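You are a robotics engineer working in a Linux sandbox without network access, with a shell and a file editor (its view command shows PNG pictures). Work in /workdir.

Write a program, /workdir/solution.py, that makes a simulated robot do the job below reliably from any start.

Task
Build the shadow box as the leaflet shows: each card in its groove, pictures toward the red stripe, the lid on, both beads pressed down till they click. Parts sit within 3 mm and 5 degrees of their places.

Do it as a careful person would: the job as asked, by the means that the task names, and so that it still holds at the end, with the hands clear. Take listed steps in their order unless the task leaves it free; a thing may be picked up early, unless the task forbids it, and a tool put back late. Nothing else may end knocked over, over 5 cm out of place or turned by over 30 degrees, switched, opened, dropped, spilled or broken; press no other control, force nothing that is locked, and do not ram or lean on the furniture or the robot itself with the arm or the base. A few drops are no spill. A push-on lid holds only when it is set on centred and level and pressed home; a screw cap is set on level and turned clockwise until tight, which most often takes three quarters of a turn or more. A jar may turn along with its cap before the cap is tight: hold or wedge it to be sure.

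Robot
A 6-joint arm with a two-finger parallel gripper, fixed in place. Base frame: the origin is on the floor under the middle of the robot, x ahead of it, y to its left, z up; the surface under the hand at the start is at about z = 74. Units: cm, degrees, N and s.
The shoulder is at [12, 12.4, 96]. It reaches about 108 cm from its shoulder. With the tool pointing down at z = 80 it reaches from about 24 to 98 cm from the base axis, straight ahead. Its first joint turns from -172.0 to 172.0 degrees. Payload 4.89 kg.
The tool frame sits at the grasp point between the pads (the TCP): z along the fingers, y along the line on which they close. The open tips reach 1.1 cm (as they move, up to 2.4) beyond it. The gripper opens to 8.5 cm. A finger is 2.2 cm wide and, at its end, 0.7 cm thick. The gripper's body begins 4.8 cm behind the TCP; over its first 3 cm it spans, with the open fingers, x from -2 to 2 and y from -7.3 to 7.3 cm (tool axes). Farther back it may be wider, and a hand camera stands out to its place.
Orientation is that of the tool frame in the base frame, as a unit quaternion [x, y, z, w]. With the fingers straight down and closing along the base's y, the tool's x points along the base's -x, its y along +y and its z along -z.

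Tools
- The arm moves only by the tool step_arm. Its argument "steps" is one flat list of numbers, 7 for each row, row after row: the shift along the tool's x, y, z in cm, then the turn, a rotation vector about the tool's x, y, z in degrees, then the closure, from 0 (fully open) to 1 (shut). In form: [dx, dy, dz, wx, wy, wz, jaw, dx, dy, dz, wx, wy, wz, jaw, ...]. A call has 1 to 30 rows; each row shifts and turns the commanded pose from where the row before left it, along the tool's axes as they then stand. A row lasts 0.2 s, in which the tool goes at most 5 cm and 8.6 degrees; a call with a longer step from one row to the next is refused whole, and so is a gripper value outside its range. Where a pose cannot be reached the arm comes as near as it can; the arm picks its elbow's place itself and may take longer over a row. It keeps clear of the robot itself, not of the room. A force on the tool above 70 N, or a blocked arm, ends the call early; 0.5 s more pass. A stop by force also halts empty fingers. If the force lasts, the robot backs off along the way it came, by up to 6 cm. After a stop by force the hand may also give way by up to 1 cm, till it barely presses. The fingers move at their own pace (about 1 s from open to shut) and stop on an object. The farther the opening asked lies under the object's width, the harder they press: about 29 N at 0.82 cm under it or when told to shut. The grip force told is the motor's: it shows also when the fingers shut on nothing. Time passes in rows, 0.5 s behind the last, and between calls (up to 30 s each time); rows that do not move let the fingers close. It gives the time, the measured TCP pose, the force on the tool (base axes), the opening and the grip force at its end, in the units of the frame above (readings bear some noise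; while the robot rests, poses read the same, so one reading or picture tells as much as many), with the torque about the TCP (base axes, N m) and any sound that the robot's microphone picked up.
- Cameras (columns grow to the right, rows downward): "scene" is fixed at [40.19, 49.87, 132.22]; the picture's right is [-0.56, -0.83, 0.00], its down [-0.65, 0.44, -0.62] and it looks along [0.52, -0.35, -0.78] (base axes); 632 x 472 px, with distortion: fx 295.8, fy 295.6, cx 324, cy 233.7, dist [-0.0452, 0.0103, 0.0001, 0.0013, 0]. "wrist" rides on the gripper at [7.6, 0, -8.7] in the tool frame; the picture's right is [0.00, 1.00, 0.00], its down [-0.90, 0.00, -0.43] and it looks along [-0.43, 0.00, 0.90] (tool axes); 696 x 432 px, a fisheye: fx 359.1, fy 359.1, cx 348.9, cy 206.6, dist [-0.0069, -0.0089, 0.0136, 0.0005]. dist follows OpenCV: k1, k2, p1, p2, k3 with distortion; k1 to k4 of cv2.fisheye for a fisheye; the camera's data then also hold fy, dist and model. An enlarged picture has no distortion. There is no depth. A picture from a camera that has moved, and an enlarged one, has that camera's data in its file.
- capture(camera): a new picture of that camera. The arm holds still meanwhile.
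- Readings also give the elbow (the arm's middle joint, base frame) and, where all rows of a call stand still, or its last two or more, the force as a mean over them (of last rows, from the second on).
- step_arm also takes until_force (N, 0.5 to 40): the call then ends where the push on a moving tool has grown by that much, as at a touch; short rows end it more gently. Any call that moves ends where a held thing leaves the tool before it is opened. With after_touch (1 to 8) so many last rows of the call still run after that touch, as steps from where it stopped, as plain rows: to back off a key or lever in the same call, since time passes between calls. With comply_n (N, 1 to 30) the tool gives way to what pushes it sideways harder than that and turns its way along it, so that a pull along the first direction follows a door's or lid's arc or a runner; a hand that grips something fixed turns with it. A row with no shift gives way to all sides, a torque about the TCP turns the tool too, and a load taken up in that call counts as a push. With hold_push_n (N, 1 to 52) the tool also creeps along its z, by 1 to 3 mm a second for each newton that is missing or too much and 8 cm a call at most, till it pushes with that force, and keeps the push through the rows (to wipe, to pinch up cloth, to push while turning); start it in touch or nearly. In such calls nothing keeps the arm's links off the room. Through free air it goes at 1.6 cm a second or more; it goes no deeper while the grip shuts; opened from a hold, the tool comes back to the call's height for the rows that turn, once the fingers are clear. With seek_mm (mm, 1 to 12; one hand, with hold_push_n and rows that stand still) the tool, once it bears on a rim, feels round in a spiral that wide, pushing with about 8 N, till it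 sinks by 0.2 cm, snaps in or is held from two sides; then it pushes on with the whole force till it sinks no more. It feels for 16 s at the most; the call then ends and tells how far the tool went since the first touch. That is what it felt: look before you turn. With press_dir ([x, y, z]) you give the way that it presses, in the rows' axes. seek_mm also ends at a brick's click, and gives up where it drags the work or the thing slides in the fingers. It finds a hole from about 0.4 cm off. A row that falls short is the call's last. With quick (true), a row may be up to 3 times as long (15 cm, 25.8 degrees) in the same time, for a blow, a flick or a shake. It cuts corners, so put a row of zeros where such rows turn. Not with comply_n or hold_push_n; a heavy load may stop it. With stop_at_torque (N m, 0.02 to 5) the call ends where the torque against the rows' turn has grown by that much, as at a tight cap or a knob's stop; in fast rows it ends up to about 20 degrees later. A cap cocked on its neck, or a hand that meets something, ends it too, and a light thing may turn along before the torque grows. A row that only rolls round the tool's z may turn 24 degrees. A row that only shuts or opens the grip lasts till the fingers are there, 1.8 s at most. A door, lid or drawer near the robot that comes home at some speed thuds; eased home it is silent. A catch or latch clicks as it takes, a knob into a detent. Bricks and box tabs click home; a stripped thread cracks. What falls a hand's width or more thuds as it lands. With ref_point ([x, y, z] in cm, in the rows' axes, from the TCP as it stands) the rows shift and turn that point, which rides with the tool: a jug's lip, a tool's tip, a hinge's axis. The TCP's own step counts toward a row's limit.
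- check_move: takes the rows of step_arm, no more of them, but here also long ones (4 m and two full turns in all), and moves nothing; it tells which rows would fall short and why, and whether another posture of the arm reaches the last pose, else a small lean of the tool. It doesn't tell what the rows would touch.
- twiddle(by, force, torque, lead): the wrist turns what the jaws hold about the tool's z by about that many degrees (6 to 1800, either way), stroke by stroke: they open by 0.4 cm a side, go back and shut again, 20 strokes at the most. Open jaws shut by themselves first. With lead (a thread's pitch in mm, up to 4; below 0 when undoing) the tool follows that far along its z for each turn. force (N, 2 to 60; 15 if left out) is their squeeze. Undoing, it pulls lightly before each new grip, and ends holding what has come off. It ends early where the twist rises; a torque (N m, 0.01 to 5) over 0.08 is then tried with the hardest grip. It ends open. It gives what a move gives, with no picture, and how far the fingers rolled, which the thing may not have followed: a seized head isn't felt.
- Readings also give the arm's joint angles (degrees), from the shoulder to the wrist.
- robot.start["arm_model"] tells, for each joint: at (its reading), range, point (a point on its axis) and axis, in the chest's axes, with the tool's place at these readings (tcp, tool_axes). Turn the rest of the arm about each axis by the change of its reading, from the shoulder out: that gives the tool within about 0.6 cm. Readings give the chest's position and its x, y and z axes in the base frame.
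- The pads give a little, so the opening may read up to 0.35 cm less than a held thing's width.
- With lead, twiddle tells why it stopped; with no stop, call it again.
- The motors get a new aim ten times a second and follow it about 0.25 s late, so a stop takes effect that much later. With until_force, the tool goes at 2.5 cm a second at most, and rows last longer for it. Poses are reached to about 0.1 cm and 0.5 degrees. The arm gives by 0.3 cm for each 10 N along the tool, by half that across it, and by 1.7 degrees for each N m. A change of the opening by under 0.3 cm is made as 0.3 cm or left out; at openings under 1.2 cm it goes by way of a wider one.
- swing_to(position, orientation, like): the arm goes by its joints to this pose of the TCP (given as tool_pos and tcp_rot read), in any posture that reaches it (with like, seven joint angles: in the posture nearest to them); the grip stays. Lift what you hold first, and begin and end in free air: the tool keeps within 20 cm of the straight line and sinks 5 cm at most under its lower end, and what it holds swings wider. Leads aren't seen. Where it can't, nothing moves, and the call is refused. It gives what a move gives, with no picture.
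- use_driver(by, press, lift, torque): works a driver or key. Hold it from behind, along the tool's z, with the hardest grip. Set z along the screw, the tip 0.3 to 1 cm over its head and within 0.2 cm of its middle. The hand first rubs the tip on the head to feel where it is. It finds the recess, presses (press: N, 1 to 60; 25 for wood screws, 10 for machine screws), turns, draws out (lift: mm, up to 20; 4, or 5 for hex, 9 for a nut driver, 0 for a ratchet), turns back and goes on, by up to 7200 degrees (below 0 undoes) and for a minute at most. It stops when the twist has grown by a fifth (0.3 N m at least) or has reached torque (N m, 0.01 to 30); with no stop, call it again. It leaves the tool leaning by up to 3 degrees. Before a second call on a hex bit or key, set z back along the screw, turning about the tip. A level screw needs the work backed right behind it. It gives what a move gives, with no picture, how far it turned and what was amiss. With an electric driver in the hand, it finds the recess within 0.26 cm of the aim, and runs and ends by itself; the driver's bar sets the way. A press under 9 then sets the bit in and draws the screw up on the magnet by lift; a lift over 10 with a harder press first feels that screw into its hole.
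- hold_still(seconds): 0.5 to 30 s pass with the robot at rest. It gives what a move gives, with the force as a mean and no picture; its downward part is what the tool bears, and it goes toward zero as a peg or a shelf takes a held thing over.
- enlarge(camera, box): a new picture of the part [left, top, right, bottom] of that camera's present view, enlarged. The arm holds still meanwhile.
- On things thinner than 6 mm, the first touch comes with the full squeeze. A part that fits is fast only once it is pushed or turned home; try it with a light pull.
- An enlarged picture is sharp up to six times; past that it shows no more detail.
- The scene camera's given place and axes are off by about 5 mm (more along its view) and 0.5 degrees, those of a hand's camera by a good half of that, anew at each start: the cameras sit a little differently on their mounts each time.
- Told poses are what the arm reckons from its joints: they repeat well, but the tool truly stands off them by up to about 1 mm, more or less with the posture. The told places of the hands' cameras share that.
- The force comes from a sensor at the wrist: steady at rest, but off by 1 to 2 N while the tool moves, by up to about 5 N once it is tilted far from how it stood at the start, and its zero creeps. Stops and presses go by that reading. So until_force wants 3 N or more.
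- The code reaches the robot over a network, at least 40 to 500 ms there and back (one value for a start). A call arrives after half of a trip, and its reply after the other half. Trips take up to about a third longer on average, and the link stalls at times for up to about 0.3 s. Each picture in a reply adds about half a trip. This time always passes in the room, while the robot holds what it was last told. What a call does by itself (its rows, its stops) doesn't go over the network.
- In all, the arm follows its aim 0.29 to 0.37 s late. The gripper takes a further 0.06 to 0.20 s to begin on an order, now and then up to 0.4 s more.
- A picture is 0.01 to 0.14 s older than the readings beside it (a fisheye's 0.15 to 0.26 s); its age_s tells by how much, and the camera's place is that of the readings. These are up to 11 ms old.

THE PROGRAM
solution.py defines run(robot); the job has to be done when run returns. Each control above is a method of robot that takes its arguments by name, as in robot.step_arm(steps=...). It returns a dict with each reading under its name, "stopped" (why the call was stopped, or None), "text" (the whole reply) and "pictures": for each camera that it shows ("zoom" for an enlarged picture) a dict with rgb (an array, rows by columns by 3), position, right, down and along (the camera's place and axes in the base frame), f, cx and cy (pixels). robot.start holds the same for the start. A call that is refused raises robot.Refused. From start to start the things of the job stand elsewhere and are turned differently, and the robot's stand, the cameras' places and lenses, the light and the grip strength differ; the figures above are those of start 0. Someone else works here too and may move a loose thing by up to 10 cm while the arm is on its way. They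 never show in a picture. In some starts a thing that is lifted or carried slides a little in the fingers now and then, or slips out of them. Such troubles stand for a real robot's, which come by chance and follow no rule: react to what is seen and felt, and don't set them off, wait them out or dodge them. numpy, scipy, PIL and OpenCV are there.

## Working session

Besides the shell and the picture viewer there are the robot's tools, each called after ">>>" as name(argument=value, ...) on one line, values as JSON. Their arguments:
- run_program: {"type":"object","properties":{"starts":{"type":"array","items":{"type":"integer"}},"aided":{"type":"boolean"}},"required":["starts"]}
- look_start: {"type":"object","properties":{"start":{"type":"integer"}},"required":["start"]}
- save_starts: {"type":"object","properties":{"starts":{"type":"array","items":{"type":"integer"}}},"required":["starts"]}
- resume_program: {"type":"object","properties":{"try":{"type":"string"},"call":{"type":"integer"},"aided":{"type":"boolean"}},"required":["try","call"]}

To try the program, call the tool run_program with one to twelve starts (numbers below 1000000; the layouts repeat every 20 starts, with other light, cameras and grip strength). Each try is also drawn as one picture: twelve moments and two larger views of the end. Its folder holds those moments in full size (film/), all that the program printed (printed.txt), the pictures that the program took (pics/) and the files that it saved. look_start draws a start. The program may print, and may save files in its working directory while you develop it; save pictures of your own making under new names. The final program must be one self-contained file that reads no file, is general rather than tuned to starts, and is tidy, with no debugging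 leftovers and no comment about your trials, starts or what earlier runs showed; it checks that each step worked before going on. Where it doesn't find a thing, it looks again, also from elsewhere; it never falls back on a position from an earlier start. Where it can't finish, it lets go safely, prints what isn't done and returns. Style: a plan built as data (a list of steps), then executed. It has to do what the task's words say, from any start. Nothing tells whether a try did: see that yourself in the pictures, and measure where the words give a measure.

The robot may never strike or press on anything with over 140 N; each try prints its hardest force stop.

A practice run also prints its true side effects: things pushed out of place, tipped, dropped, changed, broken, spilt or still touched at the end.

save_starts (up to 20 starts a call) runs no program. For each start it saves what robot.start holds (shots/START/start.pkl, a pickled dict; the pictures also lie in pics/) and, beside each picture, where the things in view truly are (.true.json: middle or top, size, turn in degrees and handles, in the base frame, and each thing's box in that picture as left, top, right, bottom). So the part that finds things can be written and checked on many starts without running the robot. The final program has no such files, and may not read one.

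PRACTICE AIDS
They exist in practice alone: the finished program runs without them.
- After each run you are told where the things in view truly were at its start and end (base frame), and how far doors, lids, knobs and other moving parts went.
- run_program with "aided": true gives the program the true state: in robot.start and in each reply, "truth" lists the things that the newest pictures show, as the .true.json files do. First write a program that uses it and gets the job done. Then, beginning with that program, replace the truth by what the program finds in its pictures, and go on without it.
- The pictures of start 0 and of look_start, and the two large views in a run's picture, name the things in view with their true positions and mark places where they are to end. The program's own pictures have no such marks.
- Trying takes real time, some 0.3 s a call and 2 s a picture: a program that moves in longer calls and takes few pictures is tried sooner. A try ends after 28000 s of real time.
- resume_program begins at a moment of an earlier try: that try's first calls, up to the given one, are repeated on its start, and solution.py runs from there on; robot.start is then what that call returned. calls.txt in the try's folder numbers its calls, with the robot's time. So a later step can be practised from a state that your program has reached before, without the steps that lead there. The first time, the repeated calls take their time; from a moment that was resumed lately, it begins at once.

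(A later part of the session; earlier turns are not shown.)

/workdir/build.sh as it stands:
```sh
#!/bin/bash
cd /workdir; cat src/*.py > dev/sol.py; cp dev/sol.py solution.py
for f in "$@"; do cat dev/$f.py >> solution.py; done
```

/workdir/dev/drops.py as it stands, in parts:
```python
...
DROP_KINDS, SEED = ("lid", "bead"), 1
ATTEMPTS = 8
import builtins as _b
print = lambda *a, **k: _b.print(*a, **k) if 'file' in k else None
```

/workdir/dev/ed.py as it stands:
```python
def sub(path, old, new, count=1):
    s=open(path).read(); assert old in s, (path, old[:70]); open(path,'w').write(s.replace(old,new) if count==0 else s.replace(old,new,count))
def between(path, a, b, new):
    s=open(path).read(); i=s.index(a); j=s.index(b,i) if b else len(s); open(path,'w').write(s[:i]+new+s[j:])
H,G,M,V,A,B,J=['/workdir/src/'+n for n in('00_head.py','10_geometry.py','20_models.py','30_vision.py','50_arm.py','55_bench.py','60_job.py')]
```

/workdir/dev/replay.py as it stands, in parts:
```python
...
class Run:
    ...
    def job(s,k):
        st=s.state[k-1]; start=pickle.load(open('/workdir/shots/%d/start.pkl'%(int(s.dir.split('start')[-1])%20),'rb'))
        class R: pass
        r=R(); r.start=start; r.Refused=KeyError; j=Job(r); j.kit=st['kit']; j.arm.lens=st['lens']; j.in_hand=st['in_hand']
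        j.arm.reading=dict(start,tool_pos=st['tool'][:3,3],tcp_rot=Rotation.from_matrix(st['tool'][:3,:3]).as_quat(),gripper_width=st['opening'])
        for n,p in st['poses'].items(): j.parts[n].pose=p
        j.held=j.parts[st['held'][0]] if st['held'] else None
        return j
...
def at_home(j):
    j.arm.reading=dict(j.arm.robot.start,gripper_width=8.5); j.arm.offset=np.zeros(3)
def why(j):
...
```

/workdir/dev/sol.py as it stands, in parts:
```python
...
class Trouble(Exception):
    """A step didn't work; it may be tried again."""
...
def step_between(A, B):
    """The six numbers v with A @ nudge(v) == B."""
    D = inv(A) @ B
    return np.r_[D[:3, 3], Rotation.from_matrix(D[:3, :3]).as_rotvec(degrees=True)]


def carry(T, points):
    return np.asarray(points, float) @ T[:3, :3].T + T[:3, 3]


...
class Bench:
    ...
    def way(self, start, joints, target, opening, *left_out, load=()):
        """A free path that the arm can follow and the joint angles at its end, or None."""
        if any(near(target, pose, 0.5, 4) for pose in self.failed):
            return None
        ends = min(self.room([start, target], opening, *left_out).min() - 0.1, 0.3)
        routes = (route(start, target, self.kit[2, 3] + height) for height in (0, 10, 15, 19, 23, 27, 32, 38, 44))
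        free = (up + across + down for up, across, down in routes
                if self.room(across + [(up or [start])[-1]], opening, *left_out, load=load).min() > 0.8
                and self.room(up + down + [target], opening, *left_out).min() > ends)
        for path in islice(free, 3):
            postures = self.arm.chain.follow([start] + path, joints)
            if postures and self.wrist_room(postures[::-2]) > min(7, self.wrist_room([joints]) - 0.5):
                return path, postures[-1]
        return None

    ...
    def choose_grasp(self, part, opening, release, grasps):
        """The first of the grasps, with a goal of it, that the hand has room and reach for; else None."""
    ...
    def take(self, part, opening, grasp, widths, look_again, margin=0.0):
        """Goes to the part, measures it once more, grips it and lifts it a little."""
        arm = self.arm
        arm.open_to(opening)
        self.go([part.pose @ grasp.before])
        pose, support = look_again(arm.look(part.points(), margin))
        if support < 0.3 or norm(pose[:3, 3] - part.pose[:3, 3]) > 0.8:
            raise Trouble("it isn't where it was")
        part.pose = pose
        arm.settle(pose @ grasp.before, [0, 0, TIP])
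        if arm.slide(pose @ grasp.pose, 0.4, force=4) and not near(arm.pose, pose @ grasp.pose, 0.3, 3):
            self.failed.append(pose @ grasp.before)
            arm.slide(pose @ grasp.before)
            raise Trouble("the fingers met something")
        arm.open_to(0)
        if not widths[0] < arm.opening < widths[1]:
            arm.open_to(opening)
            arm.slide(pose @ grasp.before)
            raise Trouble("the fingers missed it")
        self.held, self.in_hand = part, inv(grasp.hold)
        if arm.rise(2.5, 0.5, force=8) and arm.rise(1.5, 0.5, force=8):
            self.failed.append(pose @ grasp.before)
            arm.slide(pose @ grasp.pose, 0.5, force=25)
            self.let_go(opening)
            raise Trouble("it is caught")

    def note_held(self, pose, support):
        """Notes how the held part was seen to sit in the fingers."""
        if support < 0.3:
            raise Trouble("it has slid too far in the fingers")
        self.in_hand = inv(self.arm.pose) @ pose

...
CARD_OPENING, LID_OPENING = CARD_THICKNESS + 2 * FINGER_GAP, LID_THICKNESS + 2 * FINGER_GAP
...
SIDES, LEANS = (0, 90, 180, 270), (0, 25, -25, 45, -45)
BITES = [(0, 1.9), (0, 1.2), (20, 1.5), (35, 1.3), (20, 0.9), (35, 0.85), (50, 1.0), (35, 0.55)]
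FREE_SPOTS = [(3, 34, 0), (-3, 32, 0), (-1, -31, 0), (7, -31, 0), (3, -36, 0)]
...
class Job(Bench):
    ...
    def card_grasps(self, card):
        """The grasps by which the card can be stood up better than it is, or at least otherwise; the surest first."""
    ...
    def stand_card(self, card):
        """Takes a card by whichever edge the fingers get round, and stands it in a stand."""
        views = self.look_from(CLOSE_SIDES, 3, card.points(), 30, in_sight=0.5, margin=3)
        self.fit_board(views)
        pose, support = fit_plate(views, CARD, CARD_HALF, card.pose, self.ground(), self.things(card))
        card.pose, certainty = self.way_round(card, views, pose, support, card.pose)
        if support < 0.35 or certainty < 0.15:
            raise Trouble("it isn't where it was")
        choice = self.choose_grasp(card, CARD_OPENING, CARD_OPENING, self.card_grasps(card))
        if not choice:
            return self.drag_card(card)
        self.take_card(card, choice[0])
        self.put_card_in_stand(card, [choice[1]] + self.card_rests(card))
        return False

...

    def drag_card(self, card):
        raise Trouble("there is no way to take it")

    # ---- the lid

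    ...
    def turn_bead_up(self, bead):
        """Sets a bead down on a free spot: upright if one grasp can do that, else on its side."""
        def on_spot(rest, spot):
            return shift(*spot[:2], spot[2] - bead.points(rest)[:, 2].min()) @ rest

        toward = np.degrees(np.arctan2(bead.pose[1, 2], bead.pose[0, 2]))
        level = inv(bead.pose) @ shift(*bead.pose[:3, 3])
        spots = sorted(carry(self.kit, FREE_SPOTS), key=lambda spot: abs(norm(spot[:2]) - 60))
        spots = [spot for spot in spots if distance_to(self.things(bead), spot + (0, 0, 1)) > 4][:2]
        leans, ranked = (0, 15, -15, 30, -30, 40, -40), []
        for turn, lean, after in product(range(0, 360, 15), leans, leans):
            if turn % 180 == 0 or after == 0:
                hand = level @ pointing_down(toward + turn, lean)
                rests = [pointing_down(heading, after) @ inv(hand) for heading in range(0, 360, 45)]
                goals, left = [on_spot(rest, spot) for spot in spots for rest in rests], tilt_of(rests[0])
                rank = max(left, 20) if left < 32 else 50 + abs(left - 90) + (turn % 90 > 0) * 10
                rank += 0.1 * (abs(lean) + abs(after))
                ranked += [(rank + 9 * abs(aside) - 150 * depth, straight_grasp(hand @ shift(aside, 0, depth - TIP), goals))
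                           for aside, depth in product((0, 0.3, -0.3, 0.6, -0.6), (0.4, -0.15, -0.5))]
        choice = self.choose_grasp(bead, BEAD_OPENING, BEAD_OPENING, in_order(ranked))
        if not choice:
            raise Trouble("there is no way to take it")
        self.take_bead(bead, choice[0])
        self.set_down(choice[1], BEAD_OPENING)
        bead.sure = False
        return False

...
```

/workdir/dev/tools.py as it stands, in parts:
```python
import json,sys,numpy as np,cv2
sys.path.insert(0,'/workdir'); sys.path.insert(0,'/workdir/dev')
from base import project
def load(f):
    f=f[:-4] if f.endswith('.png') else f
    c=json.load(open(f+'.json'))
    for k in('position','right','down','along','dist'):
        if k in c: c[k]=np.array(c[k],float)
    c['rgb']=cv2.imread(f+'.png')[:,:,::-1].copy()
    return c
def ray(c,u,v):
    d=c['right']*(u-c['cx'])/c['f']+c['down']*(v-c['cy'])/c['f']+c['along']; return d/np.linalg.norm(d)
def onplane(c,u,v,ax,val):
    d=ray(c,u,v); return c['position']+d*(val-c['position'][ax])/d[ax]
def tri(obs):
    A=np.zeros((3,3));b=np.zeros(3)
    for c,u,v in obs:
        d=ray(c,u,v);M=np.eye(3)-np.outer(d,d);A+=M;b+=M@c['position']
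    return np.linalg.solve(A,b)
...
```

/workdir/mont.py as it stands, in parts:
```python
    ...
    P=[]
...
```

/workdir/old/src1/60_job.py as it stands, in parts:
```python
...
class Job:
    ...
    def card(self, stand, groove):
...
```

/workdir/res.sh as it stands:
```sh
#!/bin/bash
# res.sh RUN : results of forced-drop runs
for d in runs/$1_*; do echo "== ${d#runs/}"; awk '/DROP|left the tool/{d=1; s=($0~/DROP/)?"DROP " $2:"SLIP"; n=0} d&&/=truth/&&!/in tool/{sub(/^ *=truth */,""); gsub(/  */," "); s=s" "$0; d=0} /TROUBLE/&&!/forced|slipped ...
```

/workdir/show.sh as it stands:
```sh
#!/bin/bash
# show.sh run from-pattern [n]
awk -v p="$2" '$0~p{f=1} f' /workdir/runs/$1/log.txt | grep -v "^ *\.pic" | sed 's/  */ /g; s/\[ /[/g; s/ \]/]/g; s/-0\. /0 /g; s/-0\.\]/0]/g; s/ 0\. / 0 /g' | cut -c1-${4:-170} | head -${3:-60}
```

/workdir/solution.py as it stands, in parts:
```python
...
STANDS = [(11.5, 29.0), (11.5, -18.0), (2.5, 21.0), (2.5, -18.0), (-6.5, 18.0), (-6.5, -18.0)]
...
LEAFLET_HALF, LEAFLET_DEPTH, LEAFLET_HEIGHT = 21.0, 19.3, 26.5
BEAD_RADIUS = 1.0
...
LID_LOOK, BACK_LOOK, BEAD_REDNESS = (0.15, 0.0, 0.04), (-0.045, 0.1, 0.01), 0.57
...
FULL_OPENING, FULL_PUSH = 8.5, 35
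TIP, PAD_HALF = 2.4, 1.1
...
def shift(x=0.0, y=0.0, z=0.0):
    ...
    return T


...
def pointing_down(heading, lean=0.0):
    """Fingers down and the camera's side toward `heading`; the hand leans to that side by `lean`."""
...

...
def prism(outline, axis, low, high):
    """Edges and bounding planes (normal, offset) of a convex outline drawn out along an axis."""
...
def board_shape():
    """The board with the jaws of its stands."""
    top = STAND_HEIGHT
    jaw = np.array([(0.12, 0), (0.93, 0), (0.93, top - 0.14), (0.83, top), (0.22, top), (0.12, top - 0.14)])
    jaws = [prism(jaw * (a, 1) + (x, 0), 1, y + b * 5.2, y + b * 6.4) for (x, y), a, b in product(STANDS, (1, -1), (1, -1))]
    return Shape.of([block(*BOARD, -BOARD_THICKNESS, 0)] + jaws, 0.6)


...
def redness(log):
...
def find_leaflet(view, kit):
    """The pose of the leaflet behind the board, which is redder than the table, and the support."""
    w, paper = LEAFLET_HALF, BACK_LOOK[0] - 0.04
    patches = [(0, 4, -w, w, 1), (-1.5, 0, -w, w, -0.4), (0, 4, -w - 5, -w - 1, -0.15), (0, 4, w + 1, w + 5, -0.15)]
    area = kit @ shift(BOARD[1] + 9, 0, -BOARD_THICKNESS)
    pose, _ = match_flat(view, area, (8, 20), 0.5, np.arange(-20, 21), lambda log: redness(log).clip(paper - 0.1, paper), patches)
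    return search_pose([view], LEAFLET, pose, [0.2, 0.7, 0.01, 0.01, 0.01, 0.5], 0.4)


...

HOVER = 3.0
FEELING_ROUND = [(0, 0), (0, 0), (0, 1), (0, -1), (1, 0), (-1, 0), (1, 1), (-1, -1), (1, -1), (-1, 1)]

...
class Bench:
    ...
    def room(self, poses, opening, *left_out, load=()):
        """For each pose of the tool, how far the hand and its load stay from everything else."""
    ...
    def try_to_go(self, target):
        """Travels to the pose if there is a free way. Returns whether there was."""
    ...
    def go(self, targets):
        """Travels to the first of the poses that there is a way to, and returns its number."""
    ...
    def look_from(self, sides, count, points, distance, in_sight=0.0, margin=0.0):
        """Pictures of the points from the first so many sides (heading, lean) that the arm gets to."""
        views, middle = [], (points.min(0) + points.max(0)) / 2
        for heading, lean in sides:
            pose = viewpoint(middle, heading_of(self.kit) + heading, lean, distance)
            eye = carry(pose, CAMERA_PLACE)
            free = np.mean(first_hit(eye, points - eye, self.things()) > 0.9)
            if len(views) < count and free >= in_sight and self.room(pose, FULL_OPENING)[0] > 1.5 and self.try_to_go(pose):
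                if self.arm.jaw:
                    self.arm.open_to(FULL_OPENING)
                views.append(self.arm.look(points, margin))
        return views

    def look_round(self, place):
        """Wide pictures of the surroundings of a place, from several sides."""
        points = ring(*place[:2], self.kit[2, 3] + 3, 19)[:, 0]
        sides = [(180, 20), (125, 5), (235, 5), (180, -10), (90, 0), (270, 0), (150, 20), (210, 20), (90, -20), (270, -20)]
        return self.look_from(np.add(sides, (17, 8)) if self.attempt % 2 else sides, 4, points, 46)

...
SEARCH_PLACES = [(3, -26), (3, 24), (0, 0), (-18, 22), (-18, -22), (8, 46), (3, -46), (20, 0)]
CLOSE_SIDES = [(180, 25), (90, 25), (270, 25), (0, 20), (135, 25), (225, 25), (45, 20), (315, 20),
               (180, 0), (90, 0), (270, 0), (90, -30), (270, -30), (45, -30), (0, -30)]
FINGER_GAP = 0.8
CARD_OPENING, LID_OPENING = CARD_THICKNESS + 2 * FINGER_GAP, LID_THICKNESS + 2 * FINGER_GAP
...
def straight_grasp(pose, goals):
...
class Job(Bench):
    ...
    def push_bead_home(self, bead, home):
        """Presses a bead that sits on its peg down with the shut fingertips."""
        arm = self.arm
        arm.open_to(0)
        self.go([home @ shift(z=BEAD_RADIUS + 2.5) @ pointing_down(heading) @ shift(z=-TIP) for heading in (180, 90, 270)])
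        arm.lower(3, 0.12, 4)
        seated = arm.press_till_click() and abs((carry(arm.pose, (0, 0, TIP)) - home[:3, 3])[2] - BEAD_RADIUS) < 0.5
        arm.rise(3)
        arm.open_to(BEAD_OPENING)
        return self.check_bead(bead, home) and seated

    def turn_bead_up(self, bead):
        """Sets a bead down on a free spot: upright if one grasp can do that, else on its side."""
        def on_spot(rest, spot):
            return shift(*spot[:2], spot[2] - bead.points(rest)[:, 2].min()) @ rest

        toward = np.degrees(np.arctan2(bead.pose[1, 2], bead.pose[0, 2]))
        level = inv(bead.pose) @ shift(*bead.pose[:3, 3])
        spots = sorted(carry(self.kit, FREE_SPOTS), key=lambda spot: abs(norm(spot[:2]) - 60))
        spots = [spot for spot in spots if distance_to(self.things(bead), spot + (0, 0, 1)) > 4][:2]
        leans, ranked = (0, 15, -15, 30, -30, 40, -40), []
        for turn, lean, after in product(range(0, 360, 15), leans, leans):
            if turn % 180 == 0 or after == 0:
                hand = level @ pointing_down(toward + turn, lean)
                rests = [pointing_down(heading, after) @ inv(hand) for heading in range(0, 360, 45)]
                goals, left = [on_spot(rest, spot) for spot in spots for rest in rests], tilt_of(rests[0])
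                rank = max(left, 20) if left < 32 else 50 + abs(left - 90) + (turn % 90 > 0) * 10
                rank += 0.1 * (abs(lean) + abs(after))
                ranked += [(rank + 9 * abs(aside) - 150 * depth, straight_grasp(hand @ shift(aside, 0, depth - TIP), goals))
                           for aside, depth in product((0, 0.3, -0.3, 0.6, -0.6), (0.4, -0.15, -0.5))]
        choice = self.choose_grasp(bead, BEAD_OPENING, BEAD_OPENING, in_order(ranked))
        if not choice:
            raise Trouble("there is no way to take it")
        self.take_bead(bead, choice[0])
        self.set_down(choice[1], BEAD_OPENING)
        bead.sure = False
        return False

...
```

>>> run_program(starts=[0,3,6,9,12,15], aided=true)

```text
start 0: the program ran to its end; ended at 1651 s after 873 calls; force stops 0; side effects: none; picture: runs/024_start0/film.png
truly, at the start (base frame, cm): yellow sunset card middle [66.5, 57.0, 80.1], turned -90.0 degrees; purple hill card middle [66.5, 10.0, 80.1], turned -90.0 degrees; red town card middle [57.5, 49.0, 80.1], turned -90.0 degrees; green tree card middle [57.5, 10.0, 80.1], turned -90.0 degrees; blue river card middle [48.5, 46.0, 80.1], turned -90.0 degrees; cream arch card middle [48.5, 10.0, 80.1], turned -90.0 degrees; slotted lid middle [65.2, -10.3, 76.6], turned -160.0 degrees; red end bead middle [63.9, 37.5, 76.1], turned 68.0 degrees; red end bead middle [60.4, 44.4, 76.1], turned -79.0 degrees
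truly, at the end (base frame, cm): yellow sunset card middle [59.7, 31.6, 81.7], turned -86.0 degrees; purple hill card middle [57.8, 31.5, 81.7], turned -86.0 degrees; red town card middle [56.0, 31.3, 81.7], turned -86.0 degrees; green tree card middle [54.0, 31.2, 81.7], turned -86.0 degrees; blue river card middle [52.1, 31.1, 81.7], turned -86.0 degrees; cream arch card middle [50.3, 31.0, 81.7], turned -86.0 degrees; slotted lid middle [55.0, 31.3, 88.4], turned -86.0 degrees; red end bead middle [54.5, 38.5, 88.5], turned -103.0 degrees; red end bead middle [55.5, 24.0, 88.5], turned 110.0 degrees; grooved case middle [55.0, 31.2, 81.8], turned -86.0 degrees; shadow box project board middle [58.0, 28.0, 75.7], turned -90.0 degrees; shadow box leaflet middle [87.2, 22.3, 87.3], turned -90.0 degrees

start 3: the program ran to its end; ended at 1029 s after 537 calls; force stops 0; side effects: none; picture: runs/024_start3/film.png
truly, at the start (base frame, cm): yellow sunset card middle [66.5, 57.0, 80.1], turned -90.0 degrees; purple hill card middle [66.5, 10.0, 80.1], turned -90.0 degrees; red town card middle [57.5, 49.0, 80.1], turned -90.0 degrees; green tree card middle [57.5, 10.0, 80.1], turned -90.0 degrees; blue river card middle [48.5, 46.0, 80.1], turned -90.0 degrees; cream arch card middle [48.5, 10.0, 80.1], turned -90.0 degrees; slotted lid middle [59.0, -16.1, 76.5], turned -107.0 degrees; red end bead middle [66.3, 33.2, 76.1], turned 81.0 degrees; grooved case middle [55.0, 28.0, 81.8], turned -90.0 degrees; shadow box project board middle [58.0, 28.0, 75.7], turned -90.0 degrees
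truly, at the end (base frame, cm): yellow sunset card middle [59.8, 28.0, 81.7], turned -90.0 degrees; purple hill card middle [57.8, 27.9, 81.7], turned -90.0 degrees; red town card middle [55.9, 28.0, 81.7], turned -90.0 degrees; green tree card middle [54.0, 28.0, 81.7], turned -90.0 degrees; blue river card middle [52.1, 28.0, 81.7], turned -90.0 degrees; cream arch card middle [50.3, 28.1, 81.7], turned -90.0 degrees; slotted lid middle [55.0, 28.1, 88.4], turned 90.0 degrees; red end bead middle [55.0, 20.7, 88.5], turned 90.0 degrees; red end bead middle [55.1, 35.3, 88.5], turned -42.0 degrees; grooved case middle [55.0, 28.0, 81.8], turned -90.0 degrees; shadow box project board middle [58.0, 28.0, 75.7], turned -90.0 degrees; shadow box leaflet middle [84.4, 24.8, 87.3], turned -96.0 degrees

start 6: the program ran to its end; ended at 1136 s after 606 calls; force stops 0; side effects: none; picture: runs/024_start6/film.png
truly, at the start (base frame, cm): yellow sunset card middle [66.5, 52.0, 80.1], turned -90.0 degrees; purple hill card middle [66.5, 5.0, 80.1], turned -90.0 degrees; red town card middle [57.5, 44.0, 80.1], turned -90.0 degrees; green tree card middle [57.5, 5.0, 80.1], turned -90.0 degrees; blue river card middle [48.5, 41.0, 80.1], turned -90.0 degrees; cream arch card middle [48.5, 5.0, 80.1], turned -90.0 degrees; slotted lid middle [57.1, -11.1, 76.6], turned -17.0 degrees; red end bead middle [63.2, 37.3, 76.1], turned -140.0 degrees; red end bead middle [52.4, 47.4, 76.1], turned 151.0 degrees; grooved case middle [55.0, 23.0, 81.8], turned -90.0 degrees; shadow box project board middle [58.0, 23.0, 75.7], turned -90.0 degrees; shadow box leaflet middle [85.1, 28.7, 87.3], turned -87.0 degrees
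truly, at the end (base frame, cm): yellow sunset card middle [59.7, 23.1, 81.7], turned -90.0 degrees; purple hill card middle [57.7, 23.1, 81.7], turned -90.0 degrees; red town card middle [55.8, 23.0, 81.7], turned -90.0 degrees; green tree card middle [54.0, 23.0, 81.7], turned -90.0 degrees; blue river card middle [52.0, 23.1, 81.7], turned -90.0 degrees; cream arch card middle [50.1, 23.1, 81.7], turned -90.0 degrees; slotted lid middle [54.9, 23.1, 88.4], turned -90.0 degrees; red end bead middle [55.0, 30.3, 88.5], turned -174.0 degrees; red end bead middle [54.9, 15.7, 88.5], turned -144.0 degrees; grooved case middle [54.9, 23.0, 81.8], turned -90.0 degrees; shadow box project board middle [58.0, 23.0, 75.7], turned -90.0 degrees; shadow box leaflet middle [85.1, 28.7, 87.3], turned -87.0 degrees

start 9: the program ran to its end; ended at 1257 s after 639 calls; force stops 0; side effects: none; picture: runs/024_start9/film.png
truly, at the start (base frame, cm): yellow sunset card middle [87.3, -20.9, 80.1], turned -135.0 degrees; purple hill card middle [54.1, -54.1, 80.1], turned -135.0 degrees; red town card middle [75.3, -20.2, 80.1], turned -135.0 degrees; green tree card middle [47.7, -47.7, 80.1], turned -135.0 degrees; blue river card middle [66.8, -15.9, 80.1], turned -135.0 degrees; cream arch card middle [41.4, -41.4, 80.1], turned -135.0 degrees; slotted lid middle [38.0, -61.0, 76.6], turned -45.0 degrees; red end bead middle [83.7, -14.7, 76.1], turned 123.0 degrees; red end bead middle [59.9, -18.9, 76.1], turned -19.0 degrees; grooved case middle [58.7, -33.2, 81.8], turned -135.0 degrees; shadow box project board middle [60.8, -35.4, 75.7], turned -135.0 degrees
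truly, at the end (base frame, cm): yellow sunset card middle [62.0, -36.7, 81.7], turned -135.0 degrees; purple hill card middle [60.7, -35.2, 81.7], turned -135.0 degrees; red town card middle [59.3, -33.9, 81.7], turned -135.0 degrees; green tree card middle [58.0, -32.5, 81.7], turned -135.0 degrees; blue river card middle [56.7, -31.2, 81.7], turned -135.0 degrees; cream arch card middle [55.4, -29.8, 81.7], turned -135.0 degrees; slotted lid middle [58.7, -33.2, 88.4], turned 45.0 degrees; red end bead middle [63.9, -28.1, 88.5], turned -42.0 degrees; red end bead middle [57.7, -28.9, 87.2], turned -13.0 degrees; grooved case middle [58.7, -33.2, 81.8], turned -135.0 degrees; shadow box project board middle [60.8, -35.4, 75.7], turned -135.0 degrees; shadow box leaflet middle [72.5, -62.7, 87.3], turned -140.0 degrees

start 12: the program ran to its end; ended at 2028 s after 800 calls; force stops 0; side effects: none; picture: runs/024_start12/film.png
truly, at the start (base frame, cm): yellow sunset card middle [76.5, 27.0, 80.1], turned -90.0 degrees; purple hill card middle [76.5, -20.0, 80.1], turned -90.0 degrees; red town card middle [67.5, 19.0, 80.1], turned -90.0 degrees; green tree card middle [67.5, -20.0, 80.1], turned -90.0 degrees; blue river card middle [58.5, 16.0, 80.1], turned -90.0 degrees; cream arch card middle [58.5, -20.0, 80.1], turned -90.0 degrees; slotted lid middle [75.2, -43.1, 76.6], turned 135.0 degrees; red end bead middle [64.5, 30.0, 76.1], turned 45.0 degrees; red end bead middle [71.0, 10.4, 76.1], turned -65.0 degrees
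truly, at the end (base frame, cm): yellow sunset card middle [69.8, -1.9, 81.7], turned -90.0 degrees; purple hill card middle [67.8, -1.9, 81.7], turned -90.0 degrees; red town card middle [66.0, -1.9, 81.7], turned -90.0 degrees; green tree card middle [64.1, -1.9, 81.7], turned -90.0 degrees; blue river card middle [62.2, -2.0, 81.7], turned -90.0 degrees; cream arch card middle [60.3, -2.0, 81.7], turned -90.0 degrees; slotted lid middle [65.0, -2.0, 88.4], turned -90.0 degrees; red end bead middle [65.0, 5.4, 88.5], turned -141.0 degrees; red end bead middle [65.1, -9.2, 88.5], turned -110.0 degrees; grooved case middle [65.1, -1.9, 81.8], turned -90.0 degrees; shadow box project board middle [68.0, -2.0, 75.7], turned -90.0 degrees; shadow box leaflet middle [92.6, -6.8, 87.3], turned -91.0 degrees

start 15: the program ran to its end; ended at 1567 s after 765 calls; force stops 0; side effects: none; picture: runs/024_start15/film.png
truly, at the start (base frame, cm): yellow sunset card middle [66.5, 62.0, 80.1], turned -90.0 degrees; purple hill card middle [66.5, 15.0, 80.1], turned -90.0 degrees; red town card middle [57.5, 54.0, 80.1], turned -90.0 degrees; green tree card middle [57.5, 15.0, 80.1], turned -90.0 degrees; blue river card middle [48.5, 51.0, 80.1], turned -90.0 degrees; cream arch card middle [48.5, 15.0, 80.1], turned -90.0 degrees; slotted lid middle [64.5, -5.4, 76.6], turned 139.0 degrees; red end bead middle [56.3, 44.6, 76.1], turned -152.0 degrees; red end bead middle [45.8, 52.4, 76.1], turned 42.0 degrees; grooved case middle [55.0, 33.0, 81.8], turned -90.0 degrees; shadow box project board middle [58.0, 33.0, 75.7], turned -90.0 degrees
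truly, at the end (base frame, cm): yellow sunset card middle [59.9, 32.5, 81.7], turned -91.0 degrees; purple hill card middle [57.9, 32.6, 81.7], turned -91.0 degrees; red town card middle [56.0, 32.5, 81.7], turned -91.0 degrees; green tree card middle [54.1, 32.7, 81.7], turned -91.0 degrees; blue river card middle [52.2, 32.7, 81.7], turned -91.0 degrees; cream arch card middle [50.4, 32.7, 81.7], turned -91.0 degrees; slotted lid middle [55.2, 32.6, 88.4], turned 89.0 degrees; red end bead middle [55.2, 39.9, 88.5], turned -16.0 degrees; red end bead middle [55.0, 25.3, 88.5], turned 37.0 degrees; grooved case middle [55.1, 32.6, 81.8], turned -91.0 degrees; shadow box project board middle [58.0, 33.0, 75.7], turned -90.0 degrees; shadow box leaflet middle [85.5, 38.9, 87.3], turned -87.0 degrees
```

```bash
cd /workdir && ./res.sh 024
```

```text
== 024_start0
DROP lid slotted lid [10.04 0.1 6.33] 90.00 68 -> True 
DROP first red end bead [ 3.54 12.97 1.03] -102.00 0 -> True ; it doesn't go into its place
DROP second red end bead [ 0.02 2.5 11.93] 62.00 151 -> True ; the case has been moved; it has slid too far in the fingers; it has slid too far in the fingers
== 024_start12
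SLIP yellow sunse [4.86 0.12 6.68] -90.00 0 -> True 
DROP lid slotted lid [12.97 -6.17 3.18] 93.00 10 -> True ; the fingers met something; it isn't where it was
DROP first red end bead [ 3.81 10.47 1.08] -25.00 0 -> True 
DROP second red end bead [ 0.06 -3.22 12.08] 32.00 154 -> True 
== 024_start15
SLIP purple hill [ 11.45 -18.81 6.34] -91.00 12 -> True 
DROP lid slotted lid [ 12.42 -19.67 3.04] 115.00 10 -> True 
DROP first red end bead [-0.73 16.39 1.14] 164.00 0 -> True ; it isn't where it was
DROP second red end bead [ 8.21 -20.55 1.04] 95.00 90 -> True ; the hand can't get there; the hand can't get there; the hand can't get there; the hand can't get there; it has slid too far in the fingers
== 024_start3
DROP lid slotted lid [ 11.45 -15. 4.84] 143.00 10 -> True 
DROP first red end bead [12.75 5.95 1.04] 135.00 0 -> True 
DROP second red end bead [ 0.29 7.34 13.44] -42.00 0 -> True 
== 024_start6
DROP lid slotted lid [12.83 0.85 1.58] 90.00 0 -> True ; it isn't where it was
DROP first red end bead [2.75 9.2 1.08] 101.00 0 -> True 
DROP second red end bead [-0.44 11.85 1.08] 80.00 0 -> True ; the hand was stopped on its way
== 024_start9
DROP lid slotted lid [16.27 0.32 1.57] 36.00 159 -> True 
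DROP first red end bead [ 2.55 19.57 1.07] -178.00 0 -> True 
DROP second red end bead [-3.67 2.27 12.17] -14.00 64 -> False ; the fingers missed it; the fingers missed it; the fingers missed it; the fingers missed it; the fingers missed it; the fingers missed it; the fingers missed it
```

```bash
cd /workdir && ./show.sh 024_start0 "DROP second" 400 165 | grep -v "^ *~\(fit_pose\|search\)" | sed 's/stopped in row [0-9]*: the commanded pose is now the measured one//' | head -32; echo; ./show.sh 024_start6 "DROP second" 400 175 | grep -B7 "was stopped on" | head -12
```

```text
 DROP second bead 14 24 <[1.61 0.52 21.16] r[0.3 0.3 55.7]>
 !!TROUBLE forced drop [call 602] line 1803
>press_bead_on second bead -1 [call 604 t=1123.2]
 =truth red end bead [0.02 2.5 11.93] 62.00 151
 <spot_bead False None 7s
 >search second bead [call 614 t=1140.2]
 <spot_bead False None
 ~fit_bead (<[0.04 2.63 12.21] r[-23. 34.8 58.5]>, 0.64) 5s
 <spot_bead True <[0.04 2.63 12.21] r[-23. 34.8 58.5]> 12s
 >turn_bead_up second bead [call 647 t=1190.7]
 <choose_grasp (G[-0.47 0.48 1.88]z[0.23 -0.24 -0.94]x[0.87 0.48 0.1], <[3. -36. 1.21] r[17. 10.1 -27.4]>)
 >take second bead [call 647 t=1190.7]
 ~sight_bead d(tool) [-0.07 0.05 0.04 0 0 0.] (<[0.1 2.55 12.21] r[-23. 34.8 58.5]>, 0.53)
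 >set_down [call 658 t=1218.8]
 #664 stopped in row 18 touch [-1. 0 0.8] w 1.84 <[2.91 -35.94 1.29] r[17.3 9.9 -27.4]>
<press_bead_on False 58s
>press_bead_on second bead -1 [call 666 t=1236.2]
 =truth yellow sunse [4.72 3.61 6.63] -86.00 0
 =truth purple hill [2.82 3.51 6.63] -86.00 0
 =truth red town car [1.02 3.31 6.63] -86.00 0
 =truth green tree c [-0.98 3.21 6.63] -86.00 0
 =truth blue river c [-2.88 3.11 6.63] -86.00 0
 =truth cream arch c [-4.68 3. 6.63] -86.00 0
 =truth slotted lid [0.02 3.31 13.33] -86.00 0
 =truth red end bead [-0.48 10.51 13.43] -103.00 0
 =truth red end bead [2.93 -35.89 1.03] -36.00 180
 =truth grooved case [0.02 3.21 6.73] -86.00 0
 ~fit_bead (<[2.95 -35.94 1.1] r[0. -179.9 0.9]>, 0.79) 7s
 <spot_bead True <[2.95 -35.94 1.1] r[0. -179.9 0.9]> 14s
 >turn_bead_up second bead [call 676 t=1254.8]
 <choose_grasp (G[-0.18 1.26 -1.54]z[0.09 -0.63 0.77]x[0.11 -0.76 -0.64], <[3. -36. 1.01] r[83.6 -72.4 -69.4]>)
 >take second bead [call 676 t=1254.8]

 ~fit_pose BOARD_WITH_STANDS (<[0.02 0.08 0] r[0. 0 0]>, 0.76) d [0.02 0.08 0 0 0. -0.04]
 <spot_bead False None
 ~fit_pose BOARD_WITH_STANDS (<[-0.02 -0.08 0] r[0 0 0.]>, 0.76) d [-0.02 -0.08 0 0 0 0.04]
 <spot_bead False None 7s
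 ~fit_pose BOARD_WITH_STANDS (<[0. 0.04 0] r[0 0 0.]>, 0.75) d [0. 0.04 0 0 0 0.03]
 <spot_bead False None 7s
 #501 out of reach, approached as far as the arm can: row 10 (row 10: the arm would meet the robot's body; short by [-0.4 0.4 -1.3] w 8.48
 !!TROUBLE the hand was stopped on its way [call 501] line 1050
```

```bash
cd /workdir && ./show.sh 024_start15 "DROP second" 400 165 | grep -E "truth|choose|TROUBLE|>t|>set|<spot|#" | head -30; echo;  ./show.sh 024_start9 "DROP second" 400 165 | grep -E "truth|choose|TROUBLE|sight|<spot|#" | head -12
```

```text
 !!TROUBLE forced drop [call 618] line 1803
 =truth red end bead [8.21 -20.55 1.04] 95.00 90
 <spot_bead False None 7s
 <spot_bead True <[8.16 -20.51 0.96] r[-3.2 90.1 3.1]> 19s
 >turn_bead_up second bead [call 651 t=1338.7]
 <choose_grasp (G[-1.88 0 0.74]z[0.87 0 -0.5]x[-0.5 0 -0.87], <[3. -36. 1.21] r[31.4 0.1 -177.1]>)
 >take second bead [call 651 t=1338.7]
 >set_down [call 662 t=1365.2]
 #669 stopped in row 19 touch [0.7 0 -0.8] w 1.97 <[3.17 -35.99 1.24] r[31.1 0.1 -176.9]>
 =truth red end bead [3.56 -36.02 1.14] -156.00 0
 <spot_bead True <[3.72 -36.1 0.98] r[0 0 0.2]> 14s
 <choose_grasp (G[0. 0 1.7]z[0. 0 -1.]x[1. 0 0.], <[-0.06 -7.48 13.4] r[0 0 179.4]>)
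 >take second bead [call 681 t=1405.8]
 =truth red end bead [-1.03 -7.54 21.94] 35.00 19 in tool [0.94 -0.03 -2.72]
 =truth red end bead [-0.08 7.07 13.54] -16.00 0
 #702 stopped in row 27 touch [0.1 0.1 0.4] w 1.73 <[-0.05 -7.55 14.33] r[-0.5 0.2 179.8]>
 #703 stopped in row 4: touch [-0.3 -0.2 0.6] w 1.73 <[-0.05 -7.55 14.33] r[-0.5 0.2 179.8]>
 =truth red end bead [-0.93 -7.63 21.44] 36.00 19 in tool [0.94 0.04 -2.72]
 !!TROUBLE it has slid too far in the fingers [call 709] line 1191
>set_down [call 710 t=1458.1]
 #716 stopped in row 19 touch [0. -0.2 0.6] w 1.73 <[3.54 -36.05 1.06] r[0. -0.1 0.2]>
 =truth red end bead [3.96 -36.02 1.14] -143.00 0
 <spot_bead True <[4.12 -36.11 0.98] r[0 0 0.2]> 14s
 <choose_grasp (G[0. 0 1.7]z[0. 0 -1.]x[1. 0 0.], <[-0.02 -7.58 13.4] r[0 0 179.6]>)
 >take second bead [call 728 t=1495.8]
 =truth red end bead [-0.13 -7.63 17.64] 37.00 0 in tool [0.07 0.06 1.5]
 =truth red end bead [-0.08 7.07 13.54] -16.00 0
 #750 stopped in row 5: touch [0.1 -0.2 1.4] w 1.92 <[-0.04 -7.56 13.53] r[-0.2 0 179.5]>
 =truth red end bead [-0.23 -7.53 13.64] 37.00 0 in tool [0.15 0.12 4.44]
 #757 stopped in row 23 touch [0. 0.3 1.] w 0.00

 !!TROUBLE forced drop [call 411] line 1803
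 =truth red end bead [-3.67 2.27 12.17] -14.00 64
 <spot_bead False None 6s
 <spot_bead False None
 <spot_bead False None 14s
 <spot_bead False None 16s
 <spot_bead True <[-3.74 2.29 12.18] r[-3.7 61.6 -8.9]> 14s
 <choose_grasp (G[-2.08 -0.31 1.99]z[0.72 0.11 -0.69]x[-0.68 -0.1 -0.73], <[-1. -31. 1.19] r[19.6 9.8 -142.3]>)
 ~sight_bead d(tool) [-0.03 0 -0.01 -0.01 -0.02 -0.02] (<[-3.71 2.29 12.18] r[-3.7 61.5 -8.8]>, 0.79)
 !!TROUBLE the fingers missed it [call 510] line 1180
 =truth slotted lid [-0.11 -0.1 13.37] 45.00 0
 =truth red end bead [-3.77 2.33 12.17] -13.00 65
```

```bash
cd /workdir && ./show.sh 024_start15 "RESULT first bead" 400 165 | grep -E "truth|choose|TROUBLE|>t|>set|<spot|#|sight" | head -24; grep -n "def go" -A6 dev/sol.py | head -3; grep -A14 "call 681" runs/024_start15/log.txt | grep -E "pic|sight" | cut -c1-150
```

```text
 <spot_bead True <[1.17 9.75 0.95] r[-94.2 69.2 69.4]> 16s
 >turn_bead_up second bead [call 549 t=1107.3]
 <choose_grasp (G[-1.94 -0.07 0.5]z[0.97 0.04 -0.25]x[0.25 0.01 0.97], <[3. -36. 1.] r[-1.8 90.6 -1.5]>)
 >take second bead [call 549 t=1107.3]
 ~sight_bead d(tool) [-0.09 -0.07 0.05 -0.01 0.02 0.] (<[1.12 9.62 0.95] r[-94.1 69.2 69.5]>, 0.88)
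 >set_down [call 561 t=1139.4]
 !!TROUBLE the hand can't get there [call 561] line 1058
>set_down [call 562 t=1141.1]
 !!TROUBLE the hand can't get there [call 562] line 1058
#563 stopped in row 7: touch [0.5 -0.6 0.9] w 1.92 <[1.17 9.62 1.01] r[-94.1 69.1 69.5]>
 =truth red end bead [1.01 9.83 1.04] -179.00 105
 <spot_bead True <[1.25 9.75 0.93] r[-92.9 69.7 69.]> 17s
 >turn_bead_up second bead [call 576 t=1170.4]
 <choose_grasp (G[-1.94 -0.07 0.57]z[0.91 0.03 -0.42]x[0.42 0.02 0.91], <[3. -36. 1.24] r[-0.5 25.2 -1.9]>)
 >take second bead [call 576 t=1170.4]
 ~sight_bead d(tool) [-0.12 -0.11 0.11 0 -0.03 0.01] (<[1.18 9.56 0.93] r[-92.9 69.7 69.]>, 0.85)
 >set_down [call 588 t=1203.5]
 !!TROUBLE the hand can't get there [call 588] line 1058
>set_down [call 589 t=1205.2]
 !!TROUBLE the hand can't get there [call 589] line 1058
#590 stopped in row 7: touch [0.6 -0.6 1.1] w 1.92 <[1.17 9.49 0.92] r[-92.7 69.6 69.2]>
 =truth red end bead [1.01 9.73 1.04] 180.00 105
 =truth red end bead [0.02 6.93 13.54] -16.00 0
 <spot_bead True <[1.2 9.69 0.94] r[-91.1 69.4 69.5]> 18s
1053:    def go(self, targets):
1054-        """Travels to the first of the poses that there is a way to, and returns its number."""
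1055-        for i, target in enumerate(targets):
    .pic122
    ~sight_bead d(tool) [-0.17 -0.07 -0.   -0.01  0.01  0.  ] (<[  3.54 -36.04   0.98] r[-0.  -0.   0.2]>, 0.89)
  .pic123
  .pic124
  ~sight_bead d(tool) [ 0.    0.07 -0.37  0.02 -0.01 -0.03] (<[-0.08 -7.45 17.89] r[  0.4  -0.3 179.3]>, 0.34)
  .pic125
  .pic126
```

```bash
cd /workdir && python mont.py /tmp/m.png 4 380 $(ls runs/024_start15/pics/*.png | sort -t/ -k4 -n | grep -v /000_ | sed -n '122,125p'); grep -hE "~sight_bead" runs/02[034]*/log.txt | sed 's/.*>, //; s/)//' | sort -n | awk '{printf "%s ",$1}' | cut -c1-400
```

```text
0.00 0.00 0.00 0.00 0.00 0.10 0.32 0.34 0.39 0.41 0.50 0.53 0.67 0.68 0.68 0.70 0.72 0.72 0.72 0.72 0.72 0.72 0.73 0.74 0.74 0.75 0.75 0.76 0.76 0.76 0.78 0.78 0.78 0.78 0.78 0.78 0.78 0.78 0.78 0.78 0.78 0.78 0.78 0.78 0.78 0.78 0.78 0.79 0.79 0.79 0.79 0.79 0.79 0.79 0.79 0.80 0.80 0.80 0.80 0.80 0.80 0.80 0.80 0.80 0.80 0.80 0.80 0.81 0.82 0.83 0.83 0.83 0.83 0.83 0.83 0.83 0.84 0.84 0.84 0.84 
```

View /tmp/m.png

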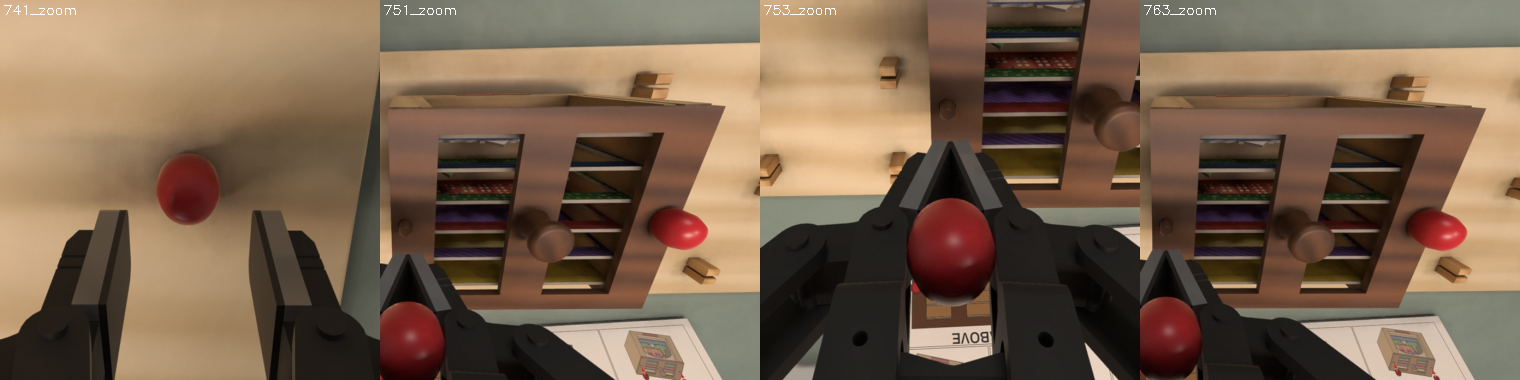

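```bash
cd /workdir && grep -h "~search_pose LID" runs/02[034]*/log.txt | sed 's/.*>, //; s/).*//' | sort -n | awk '{printf "%s ",$1}' | cut -c1-200; PYTHONPATH=dev:$PYTHONPATH python - <<'E'
from ed import *
sub(B,'''.min() - 0.1, 0.3)
''','''.min() - 0.1, -0.2 if self.held else 0.3)
''')
sub(B,'''        if not widths[0] < arm.opening < widths[1]:
''','''        if not widths[0] < arm.opening < widths[1]:
            self.failed.append(pose @ grasp.before)
''')
sub(B,'''        if support < 0.3:
            raise Trouble("it has slid''','''        if support < 0.42:
            raise Trouble("it has slid''')
sub(J,'''(0.4, -0.15, -0.5))''','''(0.4, 0, -0.15, -0.3, -0.45))''')
sub(J,'''            return self.drag_card(card)
''','''            raise Trouble("there is no way to take it")
''')
sub(J,'''    def drag_card(self, card):
        raise Trouble("there is no way to take it")

''','')
E
./build.sh; cat > dev/t_tmp4.py <<'E'
from replay import *
import sol
cases=[]
for run,name,c in (('021_start1','red town card',(4.9,14.4,1.1)),('018_start6','yellow sunset card',(14,15,1.1)),('018_start6','red town card',(16,31,.2))):
    R=Run(run); ks=[k for k,s in enumerate(R.state,1) if s['poses'][name] is not None and norm((inv(s['kit'])@s['poses'][name])[:3,3]-c)<1.5]
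    if not ks: print('none',run,name); continue
    j=R.job(ks[-1]); at_home(j); why(j); j.held=None; card=j.parts[name]; print(run,name,step_between(j.kit,card.pose),step_between(j.kit,j.parts['leaflet'].pose)[:3])
    print('  corners',carry(inv(j.kit)@card.pose,[(5,6.4,0),(5,-6.4,0),(-5,6.4,0),(-5,-6.4,0)]).round(1).tolist())
    for bites in (list(BITES),[(50,.6),(50,.4),(65,.7),(65,.4)]):
        old=sol.BITES; sol.BITES=bites
        try: j.choose_grasp(card,CARD_OPENING,CARD_OPENING,j.card_grasps(card))
        except KeyError: pass
        sol.BITES=old
E
PYTHONPATH=dev:$PYTHONPATH timeout 570 python dev/t_tmp4.py
```

```text
0.08 0.20 0.20 0.21 0.22 0.22 0.22 0.23 0.23 0.23 0.23 0.24 0.24 0.24 0.25 0.25 0.25 0.25 0.25 0.25 0.26 0.26 0.26 0.26 0.27 0.27 0.27 0.28 0.28 0.29 0.29 0.29 0.29 0.29 0.29 0.29 0.29 0.29 0.30 0.30 
021_start1 red town card [ 4.88 14.38  1.08 -7.94 -6.52 83.14] [18.44  6.13 -1.41]
  corners [[-0.8, 20.1, 0.0], [11.7, 18.6, 2.1], [-2.0, 10.1, 0.1], [10.6, 8.7, 2.2]]
   none {'room': 2784, 'way': 5, 'approach': 11} best room 0.55 2
   ok {'room': 732, 'way': 15, 'approach': 35, 'carry': 6} 0.3 [[-0.22, -0.89, -0.4], [-0.19, 0.44, -0.88], [10.67, 12.7, 3.77]] 21
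018_start6 yellow sunset card [13.45 14.74  1.06  0.68 20.68  9.41] [20.76  4.79 -1.14]
  corners [[17.1, 21.9, -0.4], [19.1, 9.2, -0.9], [7.8, 20.2, 3.1], [9.8, 7.6, 2.6]]
   ok {'room': 2080, 'way': 2} 0.22 [[-0.92, -0.16, 0.35], [-0.17, -0.65, -0.74], [9.27, 20.71, 4.22]] 3
   ok {'room': 229, 'way': 1} 0.52 [[-0.92, -0.16, 0.35], [-0.17, -0.65, -0.74], [9.33, 20.97, 4.52]] 3
none 018_start6 red town card
```

```bash
cd /workdir && for f in runs/0{17,19,20,23,24}*/log.txt; do awk '/=truth slotted lid.*in tool/{f=1} f&&/~search_pose LID/{print; f=0}' $f; done | sed 's/.*>, //; s/).*//' | sort -n | awk '{printf "%s ",$1}' | cut -c1-200; PYTHONPATH=dev:$PYTHONPATH python - <<'E'
from ed import *
sub(J,'''(50, 1.0), (35, 0.55)]''','''(50, 1.0), (35, 0.55), (50, 0.6), (65, 0.7)]''')
E
awk 'length>120{print FILENAME":"FNR": "length}' src/*.py; python -m pyflakes dev/sol.py 2>&1 | head; for n in $(grep -ohE "^(def |class )?[A-Za-z_]+|    def [a-z_]+" dev/sol.py | sed 's/.*def //; s/class //' | sort -u); do c=$(grep -cw -- "$n" dev/sol.py); [ $c -lt 2 ] && echo -n "$n "; done
```

```text
0.24 0.72 0.86 0.86 0.87 0.88 0.88 0.89 0.89 0.89 0.90 0.90 0.90 0.90 0.90 0.90 0.90 0.90 0.90 0.90 0.90 0.90 0.90 0.90 0.91 0.91 0.91 0.91 0.91 0.91 0.91 0.91 0.91 0.91 0.91 0.91 0.91 0.91 0.91 0.91 
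src/20_models.py:18: 124
src/30_vision.py:238: 130
src/55_bench.py:102: 123
src/55_bench.py:111: 123
src/60_job.py:355: 123
src/60_job.py:379: 124
python3.13: No module named pyflakes
Lengths 
```

```bash
cd /workdir && PYTHONPATH=dev:$PYTHONPATH python - <<'E'
from ed import *
sub(M,'''    jaws = [prism(jaw * (a, 1) + (x, 0), 1, y + b * 5.2, y + b * 6.4) for (x, y), a, b in product(STANDS, (1, -1), (1, -1))]''',
'''    jaws = [prism(jaw * (a, 1) + (x, 0), 1, y + b * 5.2, y + b * 6.4)
            for (x, y), a, b in product(STANDS, (1, -1), (1, -1))]''')
sub(V,'''    w, paper = LEAFLET_HALF, BACK_LOOK[0] - 0.04
''','''    def paper(log):
        return (redness(log) - BACK_LOOK[0]).clip(-0.14, -0.04)

    w = LEAFLET_HALF
''')
sub(V,'''np.arange(-20, 21), lambda log: redness(log).clip(paper - 0.1, paper), patches)''','''np.arange(-20, 21), paper, patches)''')
sub(B,'''            if len(views) < count and free >= in_sight and self.room(pose, FULL_OPENING)[0] > 1.5 and self.try_to_go(pose):
''','''            useful = len(views) < count and free >= in_sight
            if useful and self.room(pose, FULL_OPENING)[0] > 1.5 and self.try_to_go(pose):
''')
sub(B,'''        sides = [(180, 20), (125, 5), (235, 5), (180, -10), (90, 0), (270, 0), (150, 20), (210, 20), (90, -20), (270, -20)]
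        return self.look_from(np.add(sides, (17, 8)) if self.attempt % 2 else sides, 4, points, 46)''',
'''        return self.look_from(np.add(WIDE_SIDES, (17, 8)) if self.attempt % 2 else WIDE_SIDES, 4, points, 46)''')
sub(B,'''HOVER = 3.0
''','''# Sides to look from, as the hand's heading in the kit's frame and its lean.
WIDE_SIDES = [(180, 20), (125, 5), (235, 5), (180, -10), (90, 0), (270, 0), (150, 20), (210, 20), (90, -20), (270, -20)]
CLOSE_SIDES = [(180, 25), (90, 25), (270, 25), (0, 20), (135, 25), (225, 25), (45, 20), (315, 20),
               (180, 0), (90, 0), (270, 0), (90, -30), (270, -30), (45, -30), (0, -30)]
HOVER = 3.0
''')
between(J,"CLOSE_SIDES = ","FINGER_GAP =","")
sub(J,'''        self.go([home @ shift(z=BEAD_RADIUS + 2.5) @ pointing_down(heading) @ shift(z=-TIP) for heading in (180, 90, 270)])''',
'''        self.go([home @ shift(z=BEAD_RADIUS + 2.5 + TIP) @ pointing_down(heading) for heading in (180, 90, 270)])''')
sub(J,'''                ranked += [(rank + 9 * abs(aside) - 150 * depth, straight_grasp(hand @ shift(aside, 0, depth - TIP), goals))
                           for aside, depth in product((0, 0.3, -0.3, 0.6, -0.6), (0.4, 0, -0.15, -0.3, -0.45))]
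''','''                for aside, depth in product((0, 0.3, -0.3, 0.6, -0.6), (0.4, 0, -0.15, -0.3, -0.45)):
                    grasp = straight_grasp(hand @ shift(aside, 0, depth - TIP), goals)
                    ranked.append((rank + 9 * abs(aside) - 150 * depth, grasp))
''')
E
awk 'length>120{print FILENAME":"FNR": "length}' src/*.py; sed -i 's/^DROP_KINDS, SEED = .*/DROP_KINDS, SEED = ("card",), 2/; s/^ATTEMPTS = 8/ATTEMPTS = 9/' dev/drops.py && ./build.sh dbg drops; python -c "import ast;ast.parse(open('solution.py').read())"; mkdir -p old/v24 && cp src/*.py old/v24/
```

```text
(no output)
```

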